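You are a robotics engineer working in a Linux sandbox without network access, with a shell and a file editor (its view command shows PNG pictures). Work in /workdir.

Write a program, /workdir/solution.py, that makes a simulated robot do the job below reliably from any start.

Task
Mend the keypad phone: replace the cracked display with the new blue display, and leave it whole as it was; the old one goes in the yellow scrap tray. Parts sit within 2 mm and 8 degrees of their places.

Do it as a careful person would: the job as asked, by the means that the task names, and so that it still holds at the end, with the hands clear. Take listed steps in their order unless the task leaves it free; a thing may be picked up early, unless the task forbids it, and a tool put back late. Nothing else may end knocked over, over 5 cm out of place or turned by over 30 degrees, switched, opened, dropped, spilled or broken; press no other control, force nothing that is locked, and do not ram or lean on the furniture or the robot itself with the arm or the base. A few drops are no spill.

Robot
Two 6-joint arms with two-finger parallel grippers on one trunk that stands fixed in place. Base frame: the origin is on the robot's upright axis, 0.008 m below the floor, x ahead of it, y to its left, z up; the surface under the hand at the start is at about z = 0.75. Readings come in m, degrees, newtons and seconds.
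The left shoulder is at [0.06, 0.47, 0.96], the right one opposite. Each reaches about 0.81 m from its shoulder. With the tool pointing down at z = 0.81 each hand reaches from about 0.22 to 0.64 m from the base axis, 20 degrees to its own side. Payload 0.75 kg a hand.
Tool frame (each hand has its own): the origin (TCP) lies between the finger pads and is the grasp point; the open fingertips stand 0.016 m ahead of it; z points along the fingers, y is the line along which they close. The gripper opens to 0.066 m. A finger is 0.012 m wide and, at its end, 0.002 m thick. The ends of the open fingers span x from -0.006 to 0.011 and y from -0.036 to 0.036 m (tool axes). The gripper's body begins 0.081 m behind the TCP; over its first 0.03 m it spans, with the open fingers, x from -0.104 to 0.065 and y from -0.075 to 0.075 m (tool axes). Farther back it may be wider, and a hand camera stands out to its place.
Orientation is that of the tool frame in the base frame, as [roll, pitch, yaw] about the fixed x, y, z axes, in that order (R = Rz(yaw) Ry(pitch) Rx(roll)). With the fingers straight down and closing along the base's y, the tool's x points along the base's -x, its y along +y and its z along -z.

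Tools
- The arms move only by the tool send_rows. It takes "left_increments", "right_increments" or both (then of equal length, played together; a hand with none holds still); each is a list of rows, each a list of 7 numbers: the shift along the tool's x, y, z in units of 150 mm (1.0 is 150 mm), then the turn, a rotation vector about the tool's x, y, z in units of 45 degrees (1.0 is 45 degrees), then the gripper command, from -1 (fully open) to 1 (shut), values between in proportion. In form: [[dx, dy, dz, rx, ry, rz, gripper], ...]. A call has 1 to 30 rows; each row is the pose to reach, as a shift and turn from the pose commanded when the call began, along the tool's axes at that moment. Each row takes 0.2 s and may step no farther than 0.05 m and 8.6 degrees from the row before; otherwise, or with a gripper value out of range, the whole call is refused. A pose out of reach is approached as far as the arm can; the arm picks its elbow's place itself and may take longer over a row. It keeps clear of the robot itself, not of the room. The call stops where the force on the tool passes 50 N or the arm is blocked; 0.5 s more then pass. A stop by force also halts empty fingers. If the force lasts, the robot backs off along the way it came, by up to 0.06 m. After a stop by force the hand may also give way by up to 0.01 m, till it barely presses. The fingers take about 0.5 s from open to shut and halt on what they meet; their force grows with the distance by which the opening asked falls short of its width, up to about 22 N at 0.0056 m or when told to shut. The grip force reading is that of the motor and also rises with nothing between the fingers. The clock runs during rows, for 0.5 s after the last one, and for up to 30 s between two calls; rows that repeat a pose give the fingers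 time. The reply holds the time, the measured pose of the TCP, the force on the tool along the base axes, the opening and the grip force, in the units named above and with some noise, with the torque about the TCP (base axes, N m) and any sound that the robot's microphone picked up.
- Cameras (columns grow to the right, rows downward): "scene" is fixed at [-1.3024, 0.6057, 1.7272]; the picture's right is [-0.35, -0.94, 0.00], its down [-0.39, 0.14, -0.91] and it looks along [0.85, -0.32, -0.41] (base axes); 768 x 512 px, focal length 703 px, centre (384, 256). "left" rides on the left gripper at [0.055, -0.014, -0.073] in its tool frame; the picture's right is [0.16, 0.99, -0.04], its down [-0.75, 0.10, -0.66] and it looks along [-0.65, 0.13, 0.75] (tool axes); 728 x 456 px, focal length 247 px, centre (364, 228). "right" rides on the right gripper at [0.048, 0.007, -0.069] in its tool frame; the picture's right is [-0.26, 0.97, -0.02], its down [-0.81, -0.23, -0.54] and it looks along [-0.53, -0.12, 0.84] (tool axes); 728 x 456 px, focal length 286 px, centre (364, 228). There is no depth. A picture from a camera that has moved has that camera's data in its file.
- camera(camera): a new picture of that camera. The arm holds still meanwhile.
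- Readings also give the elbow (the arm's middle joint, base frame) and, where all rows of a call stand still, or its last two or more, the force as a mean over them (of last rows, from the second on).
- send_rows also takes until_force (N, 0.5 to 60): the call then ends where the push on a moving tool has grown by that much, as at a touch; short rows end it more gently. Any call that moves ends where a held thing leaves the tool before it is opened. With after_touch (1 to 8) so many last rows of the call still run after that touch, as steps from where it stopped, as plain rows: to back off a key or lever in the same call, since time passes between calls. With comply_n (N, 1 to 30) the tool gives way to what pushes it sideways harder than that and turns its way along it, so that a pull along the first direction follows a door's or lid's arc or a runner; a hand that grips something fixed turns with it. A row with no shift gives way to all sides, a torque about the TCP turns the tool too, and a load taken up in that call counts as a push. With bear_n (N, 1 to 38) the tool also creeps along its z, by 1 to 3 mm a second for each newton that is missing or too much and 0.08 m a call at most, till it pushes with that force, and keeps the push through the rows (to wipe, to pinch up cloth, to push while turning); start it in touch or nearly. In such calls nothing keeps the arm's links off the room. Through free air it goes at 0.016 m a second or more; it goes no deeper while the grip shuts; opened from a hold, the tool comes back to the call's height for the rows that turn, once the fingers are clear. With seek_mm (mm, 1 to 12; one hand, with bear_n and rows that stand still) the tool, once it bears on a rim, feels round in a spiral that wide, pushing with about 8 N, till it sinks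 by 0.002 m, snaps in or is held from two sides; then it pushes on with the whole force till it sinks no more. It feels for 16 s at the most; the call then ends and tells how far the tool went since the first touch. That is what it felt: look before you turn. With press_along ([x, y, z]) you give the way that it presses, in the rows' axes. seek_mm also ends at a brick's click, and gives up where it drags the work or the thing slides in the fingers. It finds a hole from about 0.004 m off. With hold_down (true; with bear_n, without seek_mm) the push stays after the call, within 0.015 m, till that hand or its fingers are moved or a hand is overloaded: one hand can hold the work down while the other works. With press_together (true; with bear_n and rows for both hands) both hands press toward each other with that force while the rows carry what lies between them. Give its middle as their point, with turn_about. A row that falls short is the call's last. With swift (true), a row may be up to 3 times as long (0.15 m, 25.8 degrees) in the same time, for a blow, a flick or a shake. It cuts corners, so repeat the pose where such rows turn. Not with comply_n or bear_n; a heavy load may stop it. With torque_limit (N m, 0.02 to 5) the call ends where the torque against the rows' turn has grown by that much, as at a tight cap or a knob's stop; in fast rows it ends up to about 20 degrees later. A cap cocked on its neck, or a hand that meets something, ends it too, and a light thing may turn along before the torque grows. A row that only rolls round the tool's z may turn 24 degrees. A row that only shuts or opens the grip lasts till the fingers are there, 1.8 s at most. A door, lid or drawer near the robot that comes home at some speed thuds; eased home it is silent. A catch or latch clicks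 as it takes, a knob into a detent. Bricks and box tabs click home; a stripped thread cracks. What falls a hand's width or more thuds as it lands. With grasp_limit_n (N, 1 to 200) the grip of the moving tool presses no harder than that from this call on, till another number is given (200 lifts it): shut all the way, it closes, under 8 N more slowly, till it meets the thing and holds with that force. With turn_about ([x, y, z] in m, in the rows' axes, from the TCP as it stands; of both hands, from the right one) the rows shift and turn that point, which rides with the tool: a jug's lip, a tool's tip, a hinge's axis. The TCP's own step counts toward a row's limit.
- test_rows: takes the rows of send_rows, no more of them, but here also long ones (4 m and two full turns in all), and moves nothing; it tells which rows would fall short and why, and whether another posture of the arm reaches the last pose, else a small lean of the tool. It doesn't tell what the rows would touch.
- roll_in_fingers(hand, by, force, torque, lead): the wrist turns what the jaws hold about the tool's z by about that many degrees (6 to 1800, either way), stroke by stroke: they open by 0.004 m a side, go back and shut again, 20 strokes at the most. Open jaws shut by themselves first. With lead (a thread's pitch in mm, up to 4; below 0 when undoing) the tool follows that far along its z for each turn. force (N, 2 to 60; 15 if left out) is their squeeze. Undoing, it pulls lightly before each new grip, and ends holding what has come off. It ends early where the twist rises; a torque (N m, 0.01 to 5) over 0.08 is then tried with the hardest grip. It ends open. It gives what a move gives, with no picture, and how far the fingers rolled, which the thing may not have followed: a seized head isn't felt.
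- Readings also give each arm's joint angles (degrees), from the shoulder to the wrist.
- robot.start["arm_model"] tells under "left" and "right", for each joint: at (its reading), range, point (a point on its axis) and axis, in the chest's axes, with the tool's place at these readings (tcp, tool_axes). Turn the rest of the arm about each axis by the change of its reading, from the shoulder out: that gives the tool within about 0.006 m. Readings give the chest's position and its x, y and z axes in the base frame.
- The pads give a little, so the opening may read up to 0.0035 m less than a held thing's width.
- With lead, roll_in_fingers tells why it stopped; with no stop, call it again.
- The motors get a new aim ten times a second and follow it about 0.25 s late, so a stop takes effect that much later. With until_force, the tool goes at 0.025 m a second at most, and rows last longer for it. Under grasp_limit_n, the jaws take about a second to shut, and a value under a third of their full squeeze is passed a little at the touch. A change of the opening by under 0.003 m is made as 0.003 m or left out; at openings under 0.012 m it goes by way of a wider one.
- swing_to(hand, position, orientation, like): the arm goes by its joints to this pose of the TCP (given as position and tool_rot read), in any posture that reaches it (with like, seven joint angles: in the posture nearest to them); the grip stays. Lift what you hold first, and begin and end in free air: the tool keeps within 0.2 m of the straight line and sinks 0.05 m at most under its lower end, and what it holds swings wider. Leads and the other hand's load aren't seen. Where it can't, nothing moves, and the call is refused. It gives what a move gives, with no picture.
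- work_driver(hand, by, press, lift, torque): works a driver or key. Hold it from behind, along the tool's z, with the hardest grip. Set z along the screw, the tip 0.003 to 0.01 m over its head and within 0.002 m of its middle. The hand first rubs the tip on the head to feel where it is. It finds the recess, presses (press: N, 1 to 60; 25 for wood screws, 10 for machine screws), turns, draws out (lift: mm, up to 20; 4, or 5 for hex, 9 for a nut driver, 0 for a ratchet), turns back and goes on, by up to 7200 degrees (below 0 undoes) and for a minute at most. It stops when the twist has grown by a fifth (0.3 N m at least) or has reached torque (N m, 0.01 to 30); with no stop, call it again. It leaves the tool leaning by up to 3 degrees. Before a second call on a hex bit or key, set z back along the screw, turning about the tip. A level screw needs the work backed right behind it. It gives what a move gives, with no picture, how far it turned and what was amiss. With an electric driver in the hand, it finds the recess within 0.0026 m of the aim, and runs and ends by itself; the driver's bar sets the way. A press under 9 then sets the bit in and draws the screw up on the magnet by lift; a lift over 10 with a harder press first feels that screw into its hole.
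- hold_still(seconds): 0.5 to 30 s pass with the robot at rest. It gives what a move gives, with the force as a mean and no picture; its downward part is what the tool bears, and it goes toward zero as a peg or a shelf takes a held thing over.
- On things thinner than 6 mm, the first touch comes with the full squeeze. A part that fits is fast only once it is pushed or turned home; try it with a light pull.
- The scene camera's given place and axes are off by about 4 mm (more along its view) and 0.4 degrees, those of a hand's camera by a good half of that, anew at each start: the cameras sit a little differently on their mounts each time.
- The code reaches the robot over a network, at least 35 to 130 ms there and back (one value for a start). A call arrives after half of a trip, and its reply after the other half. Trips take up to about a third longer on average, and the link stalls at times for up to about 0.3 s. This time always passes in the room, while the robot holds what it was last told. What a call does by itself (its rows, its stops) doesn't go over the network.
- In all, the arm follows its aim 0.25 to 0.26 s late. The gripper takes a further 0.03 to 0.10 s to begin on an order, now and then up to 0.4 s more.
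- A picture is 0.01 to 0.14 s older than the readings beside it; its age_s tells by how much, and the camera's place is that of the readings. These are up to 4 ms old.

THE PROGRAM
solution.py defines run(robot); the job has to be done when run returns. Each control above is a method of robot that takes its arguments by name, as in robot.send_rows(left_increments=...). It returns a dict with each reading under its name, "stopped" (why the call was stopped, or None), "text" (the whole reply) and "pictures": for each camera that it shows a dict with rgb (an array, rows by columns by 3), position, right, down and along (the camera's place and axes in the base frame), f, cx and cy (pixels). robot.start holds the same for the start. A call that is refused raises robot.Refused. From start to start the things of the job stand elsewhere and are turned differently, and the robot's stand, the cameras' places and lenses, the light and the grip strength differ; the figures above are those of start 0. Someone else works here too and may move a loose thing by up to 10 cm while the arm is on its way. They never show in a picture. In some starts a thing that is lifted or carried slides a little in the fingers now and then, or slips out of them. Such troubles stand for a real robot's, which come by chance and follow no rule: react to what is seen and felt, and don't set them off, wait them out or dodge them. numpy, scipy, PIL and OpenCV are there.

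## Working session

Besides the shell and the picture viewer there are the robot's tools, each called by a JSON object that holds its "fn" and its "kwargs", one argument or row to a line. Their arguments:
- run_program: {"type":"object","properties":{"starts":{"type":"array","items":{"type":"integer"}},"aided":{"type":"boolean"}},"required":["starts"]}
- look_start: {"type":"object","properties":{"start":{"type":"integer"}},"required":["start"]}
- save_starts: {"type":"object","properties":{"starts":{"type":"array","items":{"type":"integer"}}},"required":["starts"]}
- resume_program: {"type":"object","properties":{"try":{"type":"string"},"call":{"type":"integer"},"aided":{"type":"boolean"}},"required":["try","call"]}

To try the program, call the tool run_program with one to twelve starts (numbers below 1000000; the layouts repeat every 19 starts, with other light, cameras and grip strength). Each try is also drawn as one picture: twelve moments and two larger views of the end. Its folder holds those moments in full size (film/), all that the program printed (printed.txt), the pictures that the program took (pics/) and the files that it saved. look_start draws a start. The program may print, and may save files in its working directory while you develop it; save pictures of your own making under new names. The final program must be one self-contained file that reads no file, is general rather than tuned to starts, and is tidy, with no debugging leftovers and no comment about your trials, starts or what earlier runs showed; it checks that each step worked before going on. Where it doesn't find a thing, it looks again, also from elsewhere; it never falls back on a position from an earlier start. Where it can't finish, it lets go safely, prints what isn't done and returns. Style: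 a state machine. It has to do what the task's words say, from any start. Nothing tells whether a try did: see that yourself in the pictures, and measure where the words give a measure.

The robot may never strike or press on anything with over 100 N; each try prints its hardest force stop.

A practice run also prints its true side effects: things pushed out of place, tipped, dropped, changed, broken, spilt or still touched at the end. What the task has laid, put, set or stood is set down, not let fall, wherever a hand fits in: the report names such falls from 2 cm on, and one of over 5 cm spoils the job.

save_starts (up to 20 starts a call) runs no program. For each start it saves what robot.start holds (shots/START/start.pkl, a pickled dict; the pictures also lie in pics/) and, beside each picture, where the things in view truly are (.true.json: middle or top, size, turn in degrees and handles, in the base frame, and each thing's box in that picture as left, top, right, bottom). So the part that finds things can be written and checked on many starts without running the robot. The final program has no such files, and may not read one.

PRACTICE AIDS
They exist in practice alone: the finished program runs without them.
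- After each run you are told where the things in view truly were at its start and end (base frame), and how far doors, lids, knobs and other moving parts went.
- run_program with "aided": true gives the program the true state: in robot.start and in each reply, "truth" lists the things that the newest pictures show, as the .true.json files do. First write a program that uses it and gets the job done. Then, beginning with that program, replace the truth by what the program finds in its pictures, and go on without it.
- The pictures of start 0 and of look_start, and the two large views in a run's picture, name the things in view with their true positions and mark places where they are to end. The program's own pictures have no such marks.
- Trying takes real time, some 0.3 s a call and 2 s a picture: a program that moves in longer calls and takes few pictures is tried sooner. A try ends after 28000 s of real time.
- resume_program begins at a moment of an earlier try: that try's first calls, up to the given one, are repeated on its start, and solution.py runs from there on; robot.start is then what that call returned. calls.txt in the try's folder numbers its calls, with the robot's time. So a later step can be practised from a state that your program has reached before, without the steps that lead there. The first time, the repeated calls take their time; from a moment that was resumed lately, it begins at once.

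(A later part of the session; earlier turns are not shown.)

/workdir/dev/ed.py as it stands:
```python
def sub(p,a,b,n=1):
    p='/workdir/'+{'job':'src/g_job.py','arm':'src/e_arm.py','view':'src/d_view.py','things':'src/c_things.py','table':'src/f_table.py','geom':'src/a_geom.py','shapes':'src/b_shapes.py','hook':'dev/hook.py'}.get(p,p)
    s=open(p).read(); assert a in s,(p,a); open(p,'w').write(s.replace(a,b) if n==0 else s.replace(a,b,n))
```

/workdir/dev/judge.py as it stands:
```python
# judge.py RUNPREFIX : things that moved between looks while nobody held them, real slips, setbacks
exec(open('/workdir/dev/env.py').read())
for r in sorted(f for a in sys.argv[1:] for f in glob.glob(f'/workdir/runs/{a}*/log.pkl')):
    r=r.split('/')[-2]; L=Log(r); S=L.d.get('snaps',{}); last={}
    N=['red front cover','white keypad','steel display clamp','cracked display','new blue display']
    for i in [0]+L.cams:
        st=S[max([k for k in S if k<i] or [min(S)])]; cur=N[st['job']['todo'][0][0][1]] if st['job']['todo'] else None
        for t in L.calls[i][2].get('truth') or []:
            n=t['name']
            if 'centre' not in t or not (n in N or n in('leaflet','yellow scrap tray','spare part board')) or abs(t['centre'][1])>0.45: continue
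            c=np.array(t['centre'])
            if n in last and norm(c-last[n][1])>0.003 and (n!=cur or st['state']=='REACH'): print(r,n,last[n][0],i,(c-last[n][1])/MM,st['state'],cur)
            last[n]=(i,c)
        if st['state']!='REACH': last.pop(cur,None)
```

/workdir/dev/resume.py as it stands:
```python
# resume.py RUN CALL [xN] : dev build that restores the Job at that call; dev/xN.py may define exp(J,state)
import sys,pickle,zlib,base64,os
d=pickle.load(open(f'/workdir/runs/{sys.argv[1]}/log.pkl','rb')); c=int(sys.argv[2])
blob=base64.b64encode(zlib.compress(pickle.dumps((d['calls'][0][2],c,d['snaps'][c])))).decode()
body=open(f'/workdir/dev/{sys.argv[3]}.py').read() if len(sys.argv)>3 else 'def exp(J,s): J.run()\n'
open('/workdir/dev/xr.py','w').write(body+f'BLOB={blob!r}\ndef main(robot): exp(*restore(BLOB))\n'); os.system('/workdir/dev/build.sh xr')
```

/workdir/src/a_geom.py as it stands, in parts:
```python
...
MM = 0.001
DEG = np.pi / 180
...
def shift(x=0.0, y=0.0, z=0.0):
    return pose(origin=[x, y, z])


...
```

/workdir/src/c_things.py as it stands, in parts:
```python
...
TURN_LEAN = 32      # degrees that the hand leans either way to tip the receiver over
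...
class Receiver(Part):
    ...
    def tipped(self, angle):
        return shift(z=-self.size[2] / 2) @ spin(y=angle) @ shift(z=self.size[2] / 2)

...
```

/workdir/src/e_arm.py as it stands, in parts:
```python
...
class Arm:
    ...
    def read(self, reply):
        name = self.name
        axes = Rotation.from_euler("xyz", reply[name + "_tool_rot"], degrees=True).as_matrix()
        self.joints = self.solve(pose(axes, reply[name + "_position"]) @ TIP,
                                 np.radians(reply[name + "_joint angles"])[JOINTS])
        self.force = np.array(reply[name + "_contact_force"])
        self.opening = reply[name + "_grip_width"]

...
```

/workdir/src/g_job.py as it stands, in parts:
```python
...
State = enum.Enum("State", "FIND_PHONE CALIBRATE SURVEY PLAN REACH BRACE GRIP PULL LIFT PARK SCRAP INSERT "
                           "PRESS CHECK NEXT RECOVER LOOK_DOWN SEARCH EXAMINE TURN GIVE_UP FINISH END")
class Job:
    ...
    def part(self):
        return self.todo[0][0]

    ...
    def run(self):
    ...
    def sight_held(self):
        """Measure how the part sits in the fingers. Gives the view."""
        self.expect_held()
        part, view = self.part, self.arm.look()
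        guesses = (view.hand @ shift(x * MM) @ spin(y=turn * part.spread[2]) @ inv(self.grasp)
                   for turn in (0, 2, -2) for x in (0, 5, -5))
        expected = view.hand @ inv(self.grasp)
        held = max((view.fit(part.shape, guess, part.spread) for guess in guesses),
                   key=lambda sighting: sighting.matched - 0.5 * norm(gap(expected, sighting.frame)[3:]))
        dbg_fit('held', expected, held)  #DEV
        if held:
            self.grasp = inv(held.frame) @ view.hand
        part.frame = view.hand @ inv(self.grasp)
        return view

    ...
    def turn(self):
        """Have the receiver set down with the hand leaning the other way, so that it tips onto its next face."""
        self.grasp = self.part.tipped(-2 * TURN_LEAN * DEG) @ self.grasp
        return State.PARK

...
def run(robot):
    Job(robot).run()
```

{"fn": "run_program", "kwargs": {
  "starts": [136,137,139,141,142],
  "aided": true
}}

```text
start 136: the program ran to its end; ended at 731 s after 708 calls; force stops 0; side effects: none; picture: runs/044_start136/film.png
truly, at the start (base frame, m): new blue display middle [0.397, -0.268, 0.699], turned -62.0 degrees; white keypad middle [0.409, -0.084, 0.705], turned -96.0 degrees; keypad phone body middle [0.437, -0.087, 0.698], turned -96.0 degrees; steel display clamp middle [0.46, -0.09, 0.704], turned -96.0 degrees; red front cover middle [0.437, -0.087, 0.705], turned -96.0 degrees; cracked display middle [0.457, -0.09, 0.703], turned -96.0 degrees; scrap top [0.494, 0.075, 0.689], turned -98.0 degrees; spare part board middle [0.397, -0.265, 0.691], turned -85.0 degrees; yellow scrap tray middle [0.494, 0.075, 0.695], turned -98.0 degrees; yellow screen adapter middle [0.446, 0.274, 0.7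], turned -103.0 degrees; brass thumb nut middle [0.379, 0.289, 0.698], turned -103.0 degrees; blue processor board middle [0.518, 0.258, 0.698], turned -103.0 degrees; fixture parts board middle [0.454, 0.308, 0.691], turned -103.0 degrees; red power adapter middle [0.461, 0.34, 0.7], turned -103.0 degrees; brass thumb nut middle [0.393, 0.355, 0.698], turned -103.0 degrees; green radio board middle [0.532, 0.324, 0.698], turned -103.0 degrees
truly, at the end (base frame, m): new blue display middle [0.397, -0.268, 0.699], turned -62.0 degrees; gold mesh receiver middle [0.496, -0.176, 0.687], turned 44.0 degrees; white keypad middle [0.317, -0.107, 0.689], turned -90.0 degrees; keypad phone body middle [0.437, -0.087, 0.698], turned -96.0 degrees; steel display clamp middle [0.486, -0.181, 0.69], turned 110.0 degrees; red front cover middle [0.325, -0.177, 0.688], turned -90.0 degrees; cracked display middle [0.458, -0.089, 0.703], turned -96.0 degrees; scrap top [0.494, 0.075, 0.689], turned -98.0 degrees; brass thumb nut middle [0.379, 0.289, 0.698], turned -103.0 degrees; brass thumb nut middle [0.393, 0.355, 0.698], turned -103.0 degrees; yellow screen adapter middle [0.446, 0.274, 0.7], turned -103.0 degrees; red power adapter middle [0.461, 0.34, 0.7], turned -103.0 degrees; spare part board middle [0.397, -0.265, 0.691], turned -85.0 degrees; fixture parts board middle [0.454, 0.308, 0.691], turned -103.0 degrees; blue processor board middle [0.518, 0.258, 0.698], turned -103.0 degrees; green radio board middle [0.532, 0.324, 0.698], turned -103.0 degrees
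Setback: dropped
Setback: the display clamp is not where it was
Setback: the display clamp is not where it was
Setback: the display clamp is not where it was
Setback: the display clamp is out of reach
Setback: the display clamp is out of reach
Setback: the display clamp is not where it was
Setback: the display clamp is not where it was
Setback: the display clamp is not where it was
Not done: display clamp on the table; cracked display in the scrap tray; new display in the phone; display clamp in the phone; receiver in the phone; keypad in the phone; front cover in the phone
calls 709 pictures 101 real s 757

start 137: the program ran to its end; ended at 1092 s after 1363 calls; force stops 0; side effects: none; picture: runs/044_start137/film.png
truly, at the start (base frame, m): new blue display middle [0.508, 0.267, 0.766], turned -78.0 degrees; white keypad middle [0.441, 0.093, 0.773], turned -87.0 degrees; keypad phone body middle [0.471, 0.094, 0.765], turned -87.0 degrees; steel display clamp middle [0.495, 0.095, 0.773], turned -87.0 degrees; red front cover middle [0.471, 0.094, 0.774], turned -87.0 degrees; cracked display middle [0.493, 0.095, 0.771], turned -87.0 degrees; scrap top [0.439, -0.102, 0.755], turned -63.0 degrees; spare part board middle [0.51, 0.268, 0.757], turned -60.0 degrees; yellow screen adapter middle [0.454, 0.479, 0.768], turned -88.0 degrees; brass thumb nut middle [0.374, 0.477, 0.766], turned -88.0 degrees; yellow scrap tray middle [0.439, -0.102, 0.762], turned -63.0 degrees; blue processor board middle [0.538, 0.482, 0.766], turned -88.0 degrees; fixture parts board middle [0.453, 0.516, 0.757], turned -88.0 degrees; red power adapter middle [0.452, 0.551, 0.768], turned -88.0 degrees; brass thumb nut middle [0.371, 0.548, 0.766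], turned -88.0 degrees; leaflet middle [0.7, 0.171, 0.877], turned -85.0 degrees
truly, at the end (base frame, m): new blue display middle [0.493, 0.095, 0.771], turned -87.0 degrees; gold mesh receiver middle [0.558, 0.097, 0.754], turned -94.0 degrees; white keypad middle [0.347, 0.118, 0.755], turned -90.0 degrees; keypad phone body middle [0.471, 0.094, 0.765], turned -87.0 degrees; steel display clamp middle [0.495, 0.095, 0.773], turned -88.0 degrees; red front cover middle [0.4, 0.193, 0.755], turned -92.0 degrees; cracked display middle [0.438, -0.102, 0.757], turned -77.0 degrees; scrap top [0.439, -0.102, 0.755], turned -63.0 degrees; spare part board middle [0.51, 0.268, 0.757], turned -60.0 degrees; fixture parts board middle [0.453, 0.516, 0.757], turned -88.0 degrees; blue processor board middle [0.538, 0.482, 0.766], turned -88.0 degrees; yellow scrap tray middle [0.439, -0.102, 0.762], turned -63.0 degrees; green radio board middle [0.536, 0.554, 0.766], turned -88.0 degrees
Setback: dropped
Setback: the fingers don't get down beside the display clamp
Setback: the receiver is not in its seat
Setback: the receiver is not to be seen
Setback: the receiver is not to be seen
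Setback: the receiver is not to be seen
Setback: the receiver is not to be seen
Setback: the receiver is not to be seen
Setback: the receiver is not to be seen
Setback: the fingers didn't get hold of the receiver
Setback: the fingers don't get down beside the receiver
Not done: receiver in the phone; keypad in the phone; front cover in the phone
calls 1364 pictures 152 real s 914

start 139: the program ran to its end; ended at 969 s after 1332 calls; force stops 0; side effects: none; picture: runs/044_start139/film.png
truly, at the start (base frame, m): new blue display middle [0.333, -0.042, 0.676], turned -117.0 degrees; white keypad middle [0.335, 0.093, 0.682], turned -88.0 degrees; keypad phone body middle [0.362, 0.094, 0.674], turned -88.0 degrees; steel display clamp middle [0.385, 0.095, 0.681], turned -88.0 degrees; red front cover middle [0.362, 0.094, 0.683], turned -88.0 degrees; cracked display middle [0.383, 0.095, 0.68], turned -88.0 degrees; scrap top [0.366, 0.276, 0.665], turned -85.0 degrees; spare part board middle [0.339, -0.043, 0.667], turned -102.0 degrees; leaflet middle [0.544, -0.026, 0.786], turned -88.0 degrees; blue processor board middle [0.385, 0.481, 0.675], turned -88.0 degrees; yellow scrap tray middle [0.366, 0.276, 0.672], turned -85.0 degrees; yellow screen adapter middle [0.314, 0.479, 0.676], turned -88.0 degrees; green radio board middle [0.383, 0.552, 0.675], turned -88.0 degrees; fixture parts board middle [0.312, 0.515, 0.667], turned -88.0 degrees; red power adapter middle [0.311, 0.55, 0.676], turned -88.0 degrees; leaflet middle [0.585, 0.718, 0.786], turned -88.0 degrees
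truly, at the end (base frame, m): new blue display middle [0.383, 0.095, 0.68], turned -88.0 degrees; white keypad middle [0.335, 0.093, 0.682], turned -88.0 degrees; keypad phone body middle [0.362, 0.094, 0.674], turned -88.0 degrees; steel display clamp middle [0.385, 0.095, 0.681], turned -88.0 degrees; red front cover middle [0.362, 0.094, 0.683], turned -87.0 degrees; cracked display middle [0.368, 0.275, 0.667], turned -79.0 degrees; scrap top [0.369, 0.276, 0.665], turned -84.0 degrees; yellow scrap tray middle [0.369, 0.276, 0.672], turned -84.0 degrees; yellow screen adapter middle [0.314, 0.479, 0.676], turned -88.0 degrees; blue processor board middle [0.385, 0.481, 0.675], turned -88.0 degrees; fixture parts board middle [0.312, 0.515, 0.667], turned -88.0 degrees; green radio board middle [0.383, 0.552, 0.675], turned -88.0 degrees; spare part board middle [0.339, -0.043, 0.667], turned -102.0 degrees; board test fixture middle [0.334, 0.686, 0.685], turned -68.0 degrees; leaflet middle [0.544, -0.026, 0.786], turned -88.0 degrees
Setback: dropped
Setback: the receiver is not in its seat
Setback: the fingers don't get down beside the receiver
Setback: the fingers don't get down beside the receiver
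calls 1333 pictures 88 real s 813

start 141: the program ran to its end; ended at 993 s after 1287 calls; force stops 0; side effects: none; picture: runs/044_start141/film.png
truly, at the start (base frame, m): new blue display middle [0.455, -0.248, 0.731], turned 53.0 degrees; white keypad middle [0.379, -0.068, 0.74], turned -93.0 degrees; keypad phone body middle [0.41, -0.07, 0.732], turned -93.0 degrees; steel display clamp middle [0.435, -0.071, 0.74], turned -93.0 degrees; red front cover middle [0.41, -0.07, 0.741], turned -93.0 degrees; cracked display middle [0.432, -0.071, 0.738], turned -93.0 degrees; scrap top [0.436, 0.105, 0.72], turned -108.0 degrees; spare part board middle [0.457, -0.246, 0.722], turned -133.0 degrees; yellow scrap tray middle [0.436, 0.105, 0.727], turned -108.0 degrees; brass thumb nut middle [0.347, 0.355, 0.731], turned -72.0 degrees; yellow screen adapter middle [0.42, 0.379, 0.733], turned -72.0 degrees; leaflet middle [0.735, -0.018, 0.863], turned -94.0 degrees; brass thumb nut middle [0.323, 0.427, 0.731], turned -72.0 degrees; fixture parts board middle [0.407, 0.416, 0.722], turned -72.0 degrees; blue processor board middle [0.496, 0.404, 0.732], turned -72.0 degrees
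truly, at the end (base frame, m): new blue display middle [0.432, -0.07, 0.738], turned -93.0 degrees; gold mesh receiver middle [0.464, -0.069, 0.743], turned -130.0 degrees; keypad phone body middle [0.41, -0.07, 0.732], turned -93.0 degrees; steel display clamp middle [0.435, -0.071, 0.74], turned -93.0 degrees; red front cover middle [0.341, -0.173, 0.72], turned -91.0 degrees; cracked display middle [0.438, 0.106, 0.723], turned -108.0 degrees; scrap top [0.436, 0.105, 0.72], turned -108.0 degrees; red power adapter middle [0.396, 0.451, 0.733], turned -72.0 degrees; fixture parts board middle [0.407, 0.416, 0.722], turned -72.0 degrees; blue processor board middle [0.496, 0.404, 0.732], turned -72.0 degrees; green radio board middle [0.472, 0.476, 0.732], turned -72.0 degrees; spare part board middle [0.457, -0.246, 0.722], turned -133.0 degrees; board test fixture middle [0.422, 0.601, 0.743], turned -77.0 degrees; yellow scrap tray middle [0.436, 0.105, 0.727], turned -108.0 degrees
Setback: dropped
Setback: the receiver is not in its seat
Setback: the receiver is not to be seen
Setback: the receiver is not to be seen
Setback: the receiver is not to be seen
Setback: the receiver is not to be seen
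Setback: the receiver is not to be seen
Setback: the receiver is not to be seen
Setback: the receiver is not to be seen
Setback: the fingers don't get down beside the receiver
Not done: receiver in the phone; keypad in the phone; front cover in the phone
calls 1288 pictures 153 real s 852

start 142: the program ran to its end; ended at 846 s after 1130 calls; force stops 0; side effects: none; picture: runs/044_start142/film.png
truly, at the start (base frame, m): new blue display middle [0.415, -0.138, 0.719], turned 141.0 degrees; white keypad middle [0.399, 0.03, 0.725], turned -86.0 degrees; keypad phone body middle [0.427, 0.032, 0.717], turned -86.0 degrees; steel display clamp middle [0.45, 0.034, 0.724], turned -86.0 degrees; red front cover middle [0.427, 0.032, 0.726], turned -86.0 degrees; cracked display middle [0.448, 0.034, 0.723], turned -86.0 degrees; scrap top [0.456, 0.225, 0.707], turned -66.0 degrees; yellow scrap tray middle [0.456, 0.225, 0.714], turned -66.0 degrees; spare part board middle [0.415, -0.141, 0.71], turned -43.0 degrees; leaflet middle [0.683, 0.137, 0.832], turned -88.0 degrees; blue processor board middle [0.428, 0.417, 0.718], turned -101.0 degrees; yellow screen adapter middle [0.349, 0.433, 0.72], turned -101.0 degrees; brass thumb nut middle [0.275, 0.447, 0.718], turned -101.0 degrees; fixture parts board middle [0.357, 0.469, 0.71], turned -101.0 degrees; green radio board middle [0.441, 0.487, 0.718], turned -101.0 degrees; red power adapter middle [0.363, 0.502, 0.72], turned -101.0 degrees
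truly, at the end (base frame, m): new blue display middle [0.448, 0.034, 0.723], turned -85.0 degrees; gold mesh receiver middle [0.39, 0.197, 0.706], turned -83.0 degrees; keypad phone body middle [0.427, 0.032, 0.717], turned -86.0 degrees; steel display clamp middle [0.45, 0.034, 0.724], turned -86.0 degrees; red front cover middle [0.354, 0.13, 0.707], turned -90.0 degrees; cracked display middle [0.459, 0.225, 0.71], turned -68.0 degrees; scrap top [0.456, 0.226, 0.707], turned -66.0 degrees; blue processor board middle [0.428, 0.417, 0.718], turned -101.0 degrees; fixture parts board middle [0.357, 0.469, 0.71], turned -101.0 degrees; green radio board middle [0.441, 0.487, 0.718], turned -101.0 degrees; yellow scrap tray middle [0.456, 0.226, 0.714], turned -66.0 degrees; spare part board middle [0.415, -0.141, 0.71], turned -43.0 degrees; board test fixture middle [0.391, 0.655, 0.73], turned -73.0 degrees
Setback: dropped
Setback: the receiver is not in its seat
Setback: the receiver didn't come to rest where it should
Setback: the receiver didn't come to rest where it should
Setback: the receiver didn't come to rest where it should
Setback: the receiver didn't come to rest where it should
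Setback: the receiver didn't come to rest where it should
Setback: the receiver didn't come to rest where it should
Setback: the receiver didn't come to rest where it should
Setback: the receiver didn't come to rest where it should
Not done: receiver in the phone; keypad in the phone; front cover in the phone
calls 1131 pictures 74 real s 730
```

```bash
cd /workdir && for r in runs/044*; do echo $r; sed -n '/DROP/,$p' $r/dev.txt | grep "^#\|Setback\|Not done" | sed 's/^#[0-9]* //; s/ display clamp/.cl/; s/ receiver/.r/' | awk '/keypad|cover|cracked display|new display/ && !/Setback|Not/ {next} {printf "%s | ", $0}' | cut -c1-1500; echo; done; python -W ignore dev/judge.py 044 2>&1 | cut -c1-250
```

```text
runs/044_start136
Setback: dropped | RECOVER.cl | LOOK_DOWN.cl | SEARCH.cl | PLAN.cl | REACH.cl | Setback: the.cl is not where it was | LOOK_DOWN.cl | SEARCH.cl | PLAN.cl | REACH.cl | Setback: the.cl is not where it was | LOOK_DOWN.cl | SEARCH.cl | PLAN.cl | REACH.cl | Setback: the.cl is not where it was | LOOK_DOWN.cl | SEARCH.cl | PLAN.cl | REACH.cl | PLAN.cl | Setback: the.cl is out of reach | RECOVER.cl | PLAN.cl | Setback: the.cl is out of reach | RECOVER.cl | SEARCH.cl | PLAN.cl | REACH.cl | Setback: the.cl is not where it was | LOOK_DOWN.cl | SEARCH.cl | PLAN.cl | REACH.cl | Setback: the.cl is not where it was | LOOK_DOWN.cl | SEARCH.cl | PLAN.cl | REACH.cl | Setback: the.cl is not where it was | GIVE_UP.cl | Not done:.cl on the table; cracked display in the scrap tray; new display in the phone; display clamp in the phone;.r in the phone; keypad in the phone; front cover in the phone | FINISH.cl | 

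runs/044_start137
Setback: dropped | RECOVER.cl | LOOK_DOWN.cl | PLAN.cl | REACH.cl | Setback: the fingers don't get down beside the.cl | RECOVER.cl | PLAN.cl | REACH.cl | GRIP.cl | LIFT.cl | PARK.cl | NEXT.cl | PLAN.cl | REACH.cl | GRIP.cl | LIFT.cl | INSERT.cl | CHECK.cl | PRESS.cl | NEXT.cl | CHECK.r | Setback: the.r is not in its seat | LOOK_DOWN.r | EXAMINE.r | Setback: the.r is not to be seen | LOOK_DOWN.r | EXAMINE.r | Setback: the.r is not to be seen | LOOK_DOWN.r | EXAMINE.r | Setback: the.r is not to be seen | LOOK_DOWN.r | EXAMINE.r | Setback: the.r is not to be seen | LOOK_DOWN.r | EXAMINE.r | Setback: the.r is not to be seen | LOOK_DOWN.r | EXAMINE.r | Setback: the.r is not to be seen | LOOK_DOWN.r | EXAMINE.r | PLAN.r | REACH.r | GRIP.r | Setback: the fingers didn't get hold of the.r | RECOVER.r | EXAMINE.r | PLAN.r | REACH.r | Setback: the fingers don't get down beside the.r | GIVE_UP.r | Not done:.r in the phone; keypad in the phone; front cover in the phone | FINISH.r | 

runs/044_start139
Setback: dropped | RECOVER.cl | LOOK_DOWN.cl | PLAN.cl | REACH.cl | GRIP.cl | LIFT.cl | PARK.cl | NEXT.cl | PLAN.cl | REACH.cl | GRIP.cl | LIFT.cl | INSERT.cl | CHECK.cl | NEXT.cl | CHECK.r | Setback: the.r is not in its seat | LOOK_DOWN.r | EXAMINE.r | PLAN.r | REACH.r | Setback: the fingers don't get down beside the.r | RECOVER.r | EXAMINE.r | PLAN.r | REACH.r | Setback: the fingers don't get down beside the.r | RECOVER.r | EXAMINE.r | PLAN.r | REACH.r | GRIP.r | LIFT.r | PARK.r | PLAN.r | REACH.r | GRIP.r | LIFT.r | INSERT.r | CHECK.r | NEXT.r | FINISH  | 

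runs/044_start141
Setback: dropped | RECOVER.cl | LOOK_DOWN.cl | PLAN.cl | REACH.cl | GRIP.cl | LIFT.cl | PARK.cl | NEXT.cl | PLAN.cl | REACH.cl | GRIP.cl | LIFT.cl | INSERT.cl | CHECK.cl | NEXT.cl | CHECK.r | Setback: the.r is not in its seat | LOOK_DOWN.r | EXAMINE.r | Setback: the.r is not to be seen | LOOK_DOWN.r | EXAMINE.r | Setback: the.r is not to be seen | LOOK_DOWN.r | EXAMINE.r | Setback: the.r is not to be seen | LOOK_DOWN.r | EXAMINE.r | Setback: the.r is not to be seen | LOOK_DOWN.r | EXAMINE.r | Setback: the.r is not to be seen | LOOK_DOWN.r | EXAMINE.r | Setback: the.r is not to be seen | LOOK_DOWN.r | EXAMINE.r | Setback: the.r is not to be seen | LOOK_DOWN.r | EXAMINE.r | PLAN.r | REACH.r | Setback: the fingers don't get down beside the.r | GIVE_UP.r | Not done:.r in the phone; keypad in the phone; front cover in the phone | FINISH.r | 

runs/044_start142
Setback: dropped | RECOVER.cl | LOOK_DOWN.cl | PLAN.cl | REACH.cl | GRIP.cl | LIFT.cl | PARK.cl | NEXT.cl | PLAN.cl | REACH.cl | PLAN.cl | REACH.cl | GRIP.cl | LIFT.cl | INSERT.cl | CHECK.cl | NEXT.cl | CHECK.r | Setback: the.r is not in its seat | LOOK_DOWN.r | EXAMINE.r | PLAN.r | REACH.r | GRIP.r | LIFT.r | TURN.r | PARK.r | Setback: the.r didn't come to rest where it should | RECOVER.r | PARK.r | Setback: the.r didn't come to rest where it should | RECOVER.r | PARK.r | Setback: the.r didn't come to rest where it should | RECOVER.r | PARK.r | Setback: the.r didn't come to rest where it should | RECOVER.r | PARK.r | Setback: the.r didn't come to rest where it should | RECOVER.r | PARK.r | Setback: the.r didn't come to rest where it should | RECOVER.r | PARK.r | Setback: the.r didn't come to rest where it should | RECOVER.r | PARK.r | Setback: the.r didn't come to rest where it should | GIVE_UP.r | Not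 done:.r in the phone; keypad in the phone; front cover in the phone | FINISH.r | 

Traceback (most recent call last):
  File "/workdir/dev/judge.py", line 7, in <module>
    st=S[max([k for k in S if k<i] or [min(S)])]; cur=N[st['job']['todo'][0][0][1]] if st['job']['todo'] else None
                                                      ~^^^^^^^^^^^^^^^^^^^^^^^^^^^^
IndexError: list index out of range
```

```bash
cd /workdir && sed -n '/EXAMINE/,$p' runs/044_start142/dev.txt | grep -v " settle " | cut -c1-140 | head -52; sed -n '/DROP/,$p' runs/044_start136/dev.txt | head -12 | cut -c1-200; sed -n '/EXAMINE/,$p' runs/044_start141/dev.txt | grep "blot\|close\|EXAM" | head -12;  sed -n '/EXAMINE/,$p' runs/044_start137/dev.txt | grep "blot\|close\|EXAM" | head -12
```

```text
#953 EXAMINE receiver
    blot 0.97 [402.0 190.1 709.0 | 0.0 0.0 80.0]
    #968 examine [0.0 0.0 0.0 | 0.0 0.0 -0.0] view 1.00 match 0.70
    #968 examine [0.0 0.0 -0.0 | 0.0 -0.0 0.0] view 1.00 match 0.65
    close 0.97 above table -0.8
    mesh [0.03 0.08] [0.02 0.02] [402.6 189.9 709.0 | -0.0 -0.0 -101.7]
      truth gold mesh receiver [0.404, 0.195, 0.706] 167.0 180 [0.703, 0.708]
#968 PLAN receiver
    left cost -8.4 yaw 0 lean 32 State.TURN
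#968 REACH receiver
    #975 take [0.5 -1.5 -0.0 | 0.0 -0.1 0.9] view 1.00 match 0.60
    #988 take [-0.3 -0.0 0.0 | 0.0 -0.1 -2.1] view 1.00 match 0.55
        . 992 creep 0.0 8.4 [1.1 1.3 7.1 | 0.3 -0.2 1.1] [ 1.  -1.1  0.4]
        . 994 creep 0.0 5.1 [0.4 0.9 4.5 | 0.3 0.1 0.5] [-0.2  0.2  1.4]
        . 996 creep 0.0 2.5 [-0.6 1.9 1.6 | 0.5 0.3 0.3] [-0.6  1.3  1.4]
        . 998 creep 0.0 0.8 [-0.2 1.3 -0.9 | 0.2 0.0 0.0] [ 1.3 -1.7  1.7]
#998 GRIP receiver
    width 13.7 for 14.7 [0.1 1.3 -0.9 | 0.1 0.1 0.0]
#1000 LIFT receiver
        . 1002 creep 0.0 2.0 [-0.1 1.4 1.2 | 0.5 -0.1 0.1] [ 0.6 -1.  -1.8]
        . 1004 creep 0.0 3.2 [0.1 1.2 1.6 | 0.4 -0.1 0.1] [ 0.4 -0.7 -2.2]
        . 1006 creep 0.0 3.6 [0.2 0.5 2.6 | 0.3 -0.4 0.2] [ 1.5 -1.5 -3. ]
        . 1008 creep 0.0 4.1 [0.2 0.5 3.7 | 0.4 -0.4 0.2] [ 1.6 -1.5 -2.8]
        . 1010 creep 0.0 4.6 [0.4 0.1 5.0 | 0.4 -0.5 0.2] [ 2.  -1.1 -2.2]
#1010 TURN receiver
#1010 PARK receiver
    spot [360.   184.   709.01] yaw 0 cost -1.3 margin 16
    #1015 held [-2.2 1.3 2.5 | 0.0 0.0 0.3] view 0.55 match 0.64
        . 1021 creep 0.0 6.9 [0.4 0.1 7.6 | -0.2 -0.1 -0.0] [-1.5  1.7  1.2]
        . 1023 creep 0.0 5.6 [-0.1 0.8 5.8 | -0.1 -0.1 -0.1] [-1.3  2.2  4.6]
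        . 1025 creep 0.0 3.8 [0.3 0.5 5.7 | 0.0 -0.3 -0.1] [-5.   5.1 10.2]
    touch [0.3 0.5 5.7 | 0.0 -0.3 -0.1] [-5.   5.1 10.2]
Setback: the receiver didn't come to rest where it should
#1025 RECOVER receiver
#1027 PARK receiver
    spot [360.   184.   709.01] yaw 0 cost -1.3 margin 16
    #1032 held [11.8 -5.5 2.7 | -0.0 0.7 9.2] view 0.55 match 0.73
        . 1038 creep 0.0 6.6 [0.7 -0.8 8.5 | -0.2 -0.2 -0.3] [-7.8  5.1 14.4]
    touch [0.7 -0.8 8.5 | -0.2 -0.2 -0.3] [-7.8  5.1 14.4]
Setback: the receiver didn't come to rest where it should
#1038 RECOVER receiver
#1040 PARK receiver
    spot [376.   188.   709.01] yaw 15 cost -1.3 margin 16
    #1045 held [-4.6 -4.3 0.0 | -0.1 -0.6 0.3] view 0.30 match 0.67
        . 1051 creep 0.0 6.7 [0.3 0.4 8.6 | -0.0 -0.0 0.1] [-5.5  5.8 12.1]
    touch [0.3 0.4 8.6 | -0.0 -0.0 0.1] [-5.5  5.8 12.1]
Setback: the receiver didn't come to rest where it should
#1051 RECOVER receiver
#1053 PARK receiver
    spot [356.   184.   709.01] yaw 0 cost -1.3 margin 16
    #1058 held [-6.6 0.4 -2.9 | 0.0 0.6 10.9] view 0.55 match 0.45
        . 1064 creep 0.0 6.8 [0.9 -0.2 8.5 | -0.0 -0.1 0.2] [-5.   4.  10.6]
  DROP #431 display clamp at [ 56.97 -93.35  26.19]
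      truth steel display clamp [0.486, -0.181, 0.69] 110.0 173 [0.684, 0.696]
      truth gold mesh receiver [0.496, -0.176, 0.687] 44.0 180 [0.685, 0.69]
Setback: dropped
#435 RECOVER display clamp
#437 LOOK_DOWN display clamp
    #442 down [-2.2 5.4 -52.8 | 4.1 -9.3 21.2] view 1.00 match 0.71
    #445 down [3.5 5.7 -58.1 | 3.7 -1.1 -159.6] view 1.00 match 0.72
    #448 down [-86.9 -94.4 -62.8 | 0.2 0.5 27.9] view 0.93 match 0.57
#448 SEARCH display clamp
    tray [486.67  80.   688.01] 83
#468 PLAN display clamp
#975 EXAMINE receiver
    blot 0.48 [363.9 -81.1 745.0 | 0.0 0.0 90.0]
    close 0.10 above table 22.0
    blot 0.47 [367.9 86.9 733.0 | 0.0 0.0 160.0]
    close 0.02 above table 12.4
    blot 0.42 [379.9 98.9 721.0 | 0.0 0.0 160.0]
    close 0.37 above table -0.4
    blot 0.39 [337.9 -61.1 733.0 | 0.0 0.0 0.0]
    close 0.18 above table 7.1
    blot 0.39 [291.9 -135.1 721.0 | 0.0 0.0 90.0]
    close -0.03 above table 1.3
#1014 EXAMINE receiver
#1007 EXAMINE receiver
    blot 0.35 [491.9 272.7 760.6 | 0.0 0.0 30.0]
    close 0.18 above table 2.8
    blot 0.27 [333.9 150.7 764.6 | 0.0 0.0 90.0]
    close -0.11 above table 13.5
    blot 0.23 [541.9 152.7 756.6 | 0.0 0.0 90.0]
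    close 0.03 above table 2.6
    blot 0.23 [395.9 146.7 764.6 | 0.0 0.0 100.0]
    close 0.06 above table 8.1
    blot 0.22 [479.9 148.7 756.6 | 0.0 0.0 100.0]
    close 0.05 above table 1.6
#1046 EXAMINE receiver
```

```bash
cd /workdir/dev && cat > /tmp/e1.py <<'EOF'
exec(open('ed.py').read())
sub('job','''        self.grasp = self.part.tipped(-2 * TURN_LEAN * DEG) @ self.grasp''','''        self.grasp = shift(z=2 * MM) @ self.part.tipped(-2 * TURN_LEAN * DEG) @ self.grasp''')
sub('job','''Have the receiver set down with the hand leaning the other way, so that it tips onto its next face.''','''Have the receiver set on its edge with the hand leaning the other way, so that it tips onto its next face.''')
sub('job','''        if held:
            self.grasp''','''        if held and part.upright:
            self.grasp''')
EOF
python /tmp/e1.py; sed -i "s/^N=\[\(.*\)\]/N=[\1,'gold mesh receiver']/" judge.py; head -4 judge.py | cut -c1-200; cat > xs.py <<'EOF'
def exp(J,s):
    global STOP
    STOP=lambda J,s: s in (State.NEXT,)
    J.run()
EOF
cd .. && python -W ignore dev/resume.py 044_start142 968 xs
```

```text
# judge.py RUNPREFIX : things that moved between looks while nobody held them, real slips, setbacks
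exec(open('/workdir/dev/env.py').read())
for r in sorted(f for a in sys.argv[1:] for f in glob.glob(f'/workdir/runs/{a}*/log.pkl')):
    r=r.split('/')[-2]; L=Log(r); S=L.d.get('snaps',{}); last={}
1711 solution.py
```

{"fn": "resume_program", "kwargs": {
  "try": "044_start142",
  "call": 968,
  "aided": true
}}

```text
start 142: the program ran to its end; ended at 1163 s after 476 calls; force stops 0; side effects: none; picture: runs/045_start142/film.png
truly, at the start (base frame, m): new blue display middle [0.415, -0.138, 0.719], turned 141.0 degrees; white keypad middle [0.399, 0.03, 0.725], turned -86.0 degrees; keypad phone body middle [0.427, 0.032, 0.717], turned -86.0 degrees; steel display clamp middle [0.45, 0.034, 0.724], turned -86.0 degrees; red front cover middle [0.427, 0.032, 0.726], turned -86.0 degrees; cracked display middle [0.448, 0.034, 0.723], turned -86.0 degrees; scrap top [0.456, 0.225, 0.707], turned -66.0 degrees; yellow scrap tray middle [0.456, 0.225, 0.714], turned -66.0 degrees; spare part board middle [0.415, -0.141, 0.71], turned -43.0 degrees; leaflet middle [0.683, 0.137, 0.832], turned -88.0 degrees; blue processor board middle [0.428, 0.417, 0.718], turned -101.0 degrees; yellow screen adapter middle [0.349, 0.433, 0.72], turned -101.0 degrees; brass thumb nut middle [0.275, 0.447, 0.718], turned -101.0 degrees; fixture parts board middle [0.357, 0.469, 0.71], turned -101.0 degrees; green radio board middle [0.441, 0.487, 0.718], turned -101.0 degrees; red power adapter middle [0.363, 0.502, 0.72], turned -101.0 degrees
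truly, at the end (base frame, m): new blue display middle [0.448, 0.034, 0.723], turned -85.0 degrees; gold mesh receiver middle [0.361, 0.189, 0.706], turned -90.0 degrees; keypad phone body middle [0.427, 0.032, 0.717], turned -86.0 degrees; steel display clamp middle [0.45, 0.034, 0.724], turned -86.0 degrees; red front cover middle [0.356, 0.126, 0.707], turned -89.0 degrees; cracked display middle [0.459, 0.225, 0.71], turned -68.0 degrees; scrap top [0.456, 0.225, 0.707], turned -66.0 degrees; yellow screen adapter middle [0.349, 0.433, 0.72], turned -101.0 degrees; brass thumb nut middle [0.275, 0.447, 0.718], turned -101.0 degrees; fixture parts board middle [0.357, 0.469, 0.71], turned -101.0 degrees; brass thumb nut middle [0.289, 0.517, 0.718], turned -101.0 degrees; yellow scrap tray middle [0.456, 0.225, 0.714], turned -66.0 degrees; spare part board middle [0.415, -0.141, 0.71], turned -43.0 degrees; board test fixture middle [0.391, 0.655, 0.73], turned -73.0 degrees
Setback: the fingers don't get down beside the receiver
Setback: the fingers don't get down beside the receiver
Setback: the fingers don't get down beside the receiver
Setback: the fingers don't get down beside the receiver
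Setback: the fingers don't get down beside the receiver
Setback: the fingers don't get down beside the receiver
Setback: the fingers don't get down beside the receiver
Setback: the receiver is not where it was
Not done: receiver in the phone; keypad in the phone; front cover in the phone
calls 1445 pictures 66 real s 266
```

```bash
cd /workdir && r=$(ls runs | tail -1); echo $r; grep -v " settle \| creep \| examine " runs/$r/dev.txt | cut -c1-130 | head -90
```

```text
045_start142
#968 PLAN receiver
    left cost -8.4 yaw 0 lean 32 State.TURN
#968 REACH receiver
    #975 take [0.6 -1.2 -0.0 | 0.0 -0.1 1.5] view 1.00 match 0.70
    #980 take [-0.2 -0.3 0.0 | 0.0 -0.1 -2.1] view 1.00 match 0.65
#994 GRIP receiver
    width 13.7 for 14.7 [-0.7 1.7 -0.6 | -0.1 0.1 0.0]
#996 LIFT receiver
#1000 TURN receiver
#1000 PARK receiver
    spot [360.   184.   709.01] yaw 0 cost -1.3 margin 16
    #1005 held [-1.3 -0.6 2.6 | -0.0 0.0 -0.2] view 0.55 match 0.82
    touch [1.6 -0.5 1.3 | -0.3 -0.2 -0.2] [-3.3  3.6  7.3]
#1027 EXAMINE receiver
    blot 0.87 [361.6 183.5 709.0 | 0.0 0.0 170.0]
    close 1.00 above table 0.3
    mesh [0.25 0.3 ] [-0.05  0.03] [361.6 183.2 709.0 | 0.0 0.0 -5.0]
      truth gold mesh receiver [0.363, 0.188, 0.706] -94.0 90 [0.703, 0.71]
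#1044 PLAN receiver
    left cost -9.4 yaw 0 lean 32 State.TURN
#1044 REACH receiver
    #1051 take [0.6 0.4 -0.1 | 0.0 0.0 0.2] view 1.00 match 0.80
    #1058 take [-0.0 -0.1 -0.1 | 0.0 -0.0 1.3] view 1.00 match 0.80
#1070 GRIP receiver
    width 13.7 for 14.7 [0.1 -0.2 -0.4 | -0.3 0.2 0.2]
#1072 LIFT receiver
#1086 TURN receiver
#1086 PARK receiver
    spot [360.   184.   709.01] yaw 0 cost -1.3 margin 16
    #1091 held [-0.0 4.6 0.0 | -0.0 0.6 0.7] view 0.50 match 0.60
    touch [0.9 0.4 -0.1 | -0.5 -0.3 0.4] [-3.3  3.2  8.4]
#1113 EXAMINE receiver
    blot 0.75 [324.9 146.4 713.0 | 0.0 0.0 90.0]
    close 0.67 above table 3.7
    mesh [0.43 0.48] [0.33 0.48] [324.0 146.2 712.7 | -0.0 -0.0 -95.6]
      truth gold mesh receiver [0.361, 0.189, 0.706] -90.0 0 [0.703, 0.708]
#1130 PLAN receiver
    left cost -8.5 yaw 0 lean 32 State.TURN
#1130 REACH receiver
    #1135 take [0.7 1.6 -0.0 | -0.0 0.1 5.2] view 1.00 match 0.75
    #1148 take [-0.0 0.5 -0.0 | -0.0 0.1 -2.3] view 1.00 match 0.55
Setback: the fingers don't get down beside the receiver
#1158 RECOVER receiver
#1160 EXAMINE receiver
    blot 0.77 [314.1 103.4 709.0 | 0.0 0.0 90.0]
    close 0.76 above table 3.4
    mesh [0.42 0.52] [0.31 0.26] [312.1 103.2 709.0 | 0.0 0.0 89.7]
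      truth gold mesh receiver [0.361, 0.189, 0.706] -90.0 0 [0.703, 0.708]
#1177 PLAN receiver
    left cost -2.7 yaw 0 lean 32 State.TURN
#1177 REACH receiver
    #1184 take [1.6 1.1 -0.0 | 0.0 0.1 -0.3] view 1.00 match 0.75
    #1193 take [-0.1 -0.2 -0.0 | 0.0 0.1 -1.5] view 1.00 match 0.75
Setback: the fingers don't get down beside the receiver
#1199 RECOVER receiver
#1201 EXAMINE receiver
    blot 0.74 [319.3 102.6 709.0 | 0.0 0.0 90.0]
    close 0.76 above table 3.3
    mesh [0.43 0.49] [0.31 0.24] [318.1 102.2 709.0 | 0.0 0.0 89.5]
      truth gold mesh receiver [0.361, 0.189, 0.706] -90.0 0 [0.703, 0.708]
#1220 PLAN receiver
    left cost -2.7 yaw 0 lean 32 State.TURN
#1220 REACH receiver
    #1227 take [1.5 1.9 -0.0 | -0.0 0.0 0.3] view 1.00 match 0.75
    #1236 take [-0.2 1.2 -0.1 | 0.0 0.1 -0.3] view 1.00 match 0.75
Setback: the fingers don't get down beside the receiver
#1244 RECOVER receiver
#1246 EXAMINE receiver
    blot 0.76 [329.0 143.5 713.0 | 0.0 0.0 90.0]
    close 0.73 above table 1.7
    mesh [0.49 0.41] [ 0.28 -0.04] [329.4 144.0 709.0 | 0.0 0.0 85.3]
      truth gold mesh receiver [0.361, 0.189, 0.706] -90.0 0 [0.703, 0.708]
#1265 PLAN receiver
    left cost 5.2 yaw 0 lean 32 State.TURN
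#1265 REACH receiver
    #1270 take [0.6 1.2 0.0 | -0.0 0.0 4.4] view 1.00 match 0.75
    #1275 take [-0.1 0.9 -0.1 | -0.0 0.1 -1.0] view 1.00 match 0.75
Setback: the fingers don't get down beside the receiver
#1285 RECOVER receiver
#1287 EXAMINE receiver
    blot 0.76 [315.4 100.6 709.0 | 0.0 0.0 90.0]
    close 0.75 above table 2.0
    mesh [0.39 0.52] [0.35 0.3 ] [314.0 100.6 709.0 | 0.0 0.0 90.3]
      truth gold mesh receiver [0.361, 0.189, 0.706] -90.0 0 [0.703, 0.708]
#1306 PLAN receiver
    left cost 11.3 yaw 180 lean 32 State.TURN
#1306 REACH receiver
    #1313 take [-2.1 -0.6 0.0 | 0.0 0.0 0.5] view 1.00 match 0.40
    #1320 take [0.3 1.8 -0.1 | -0.0 -0.0 -1.1] view 1.00 match 0.80
Setback: the fingers don't get down beside the receiver
```

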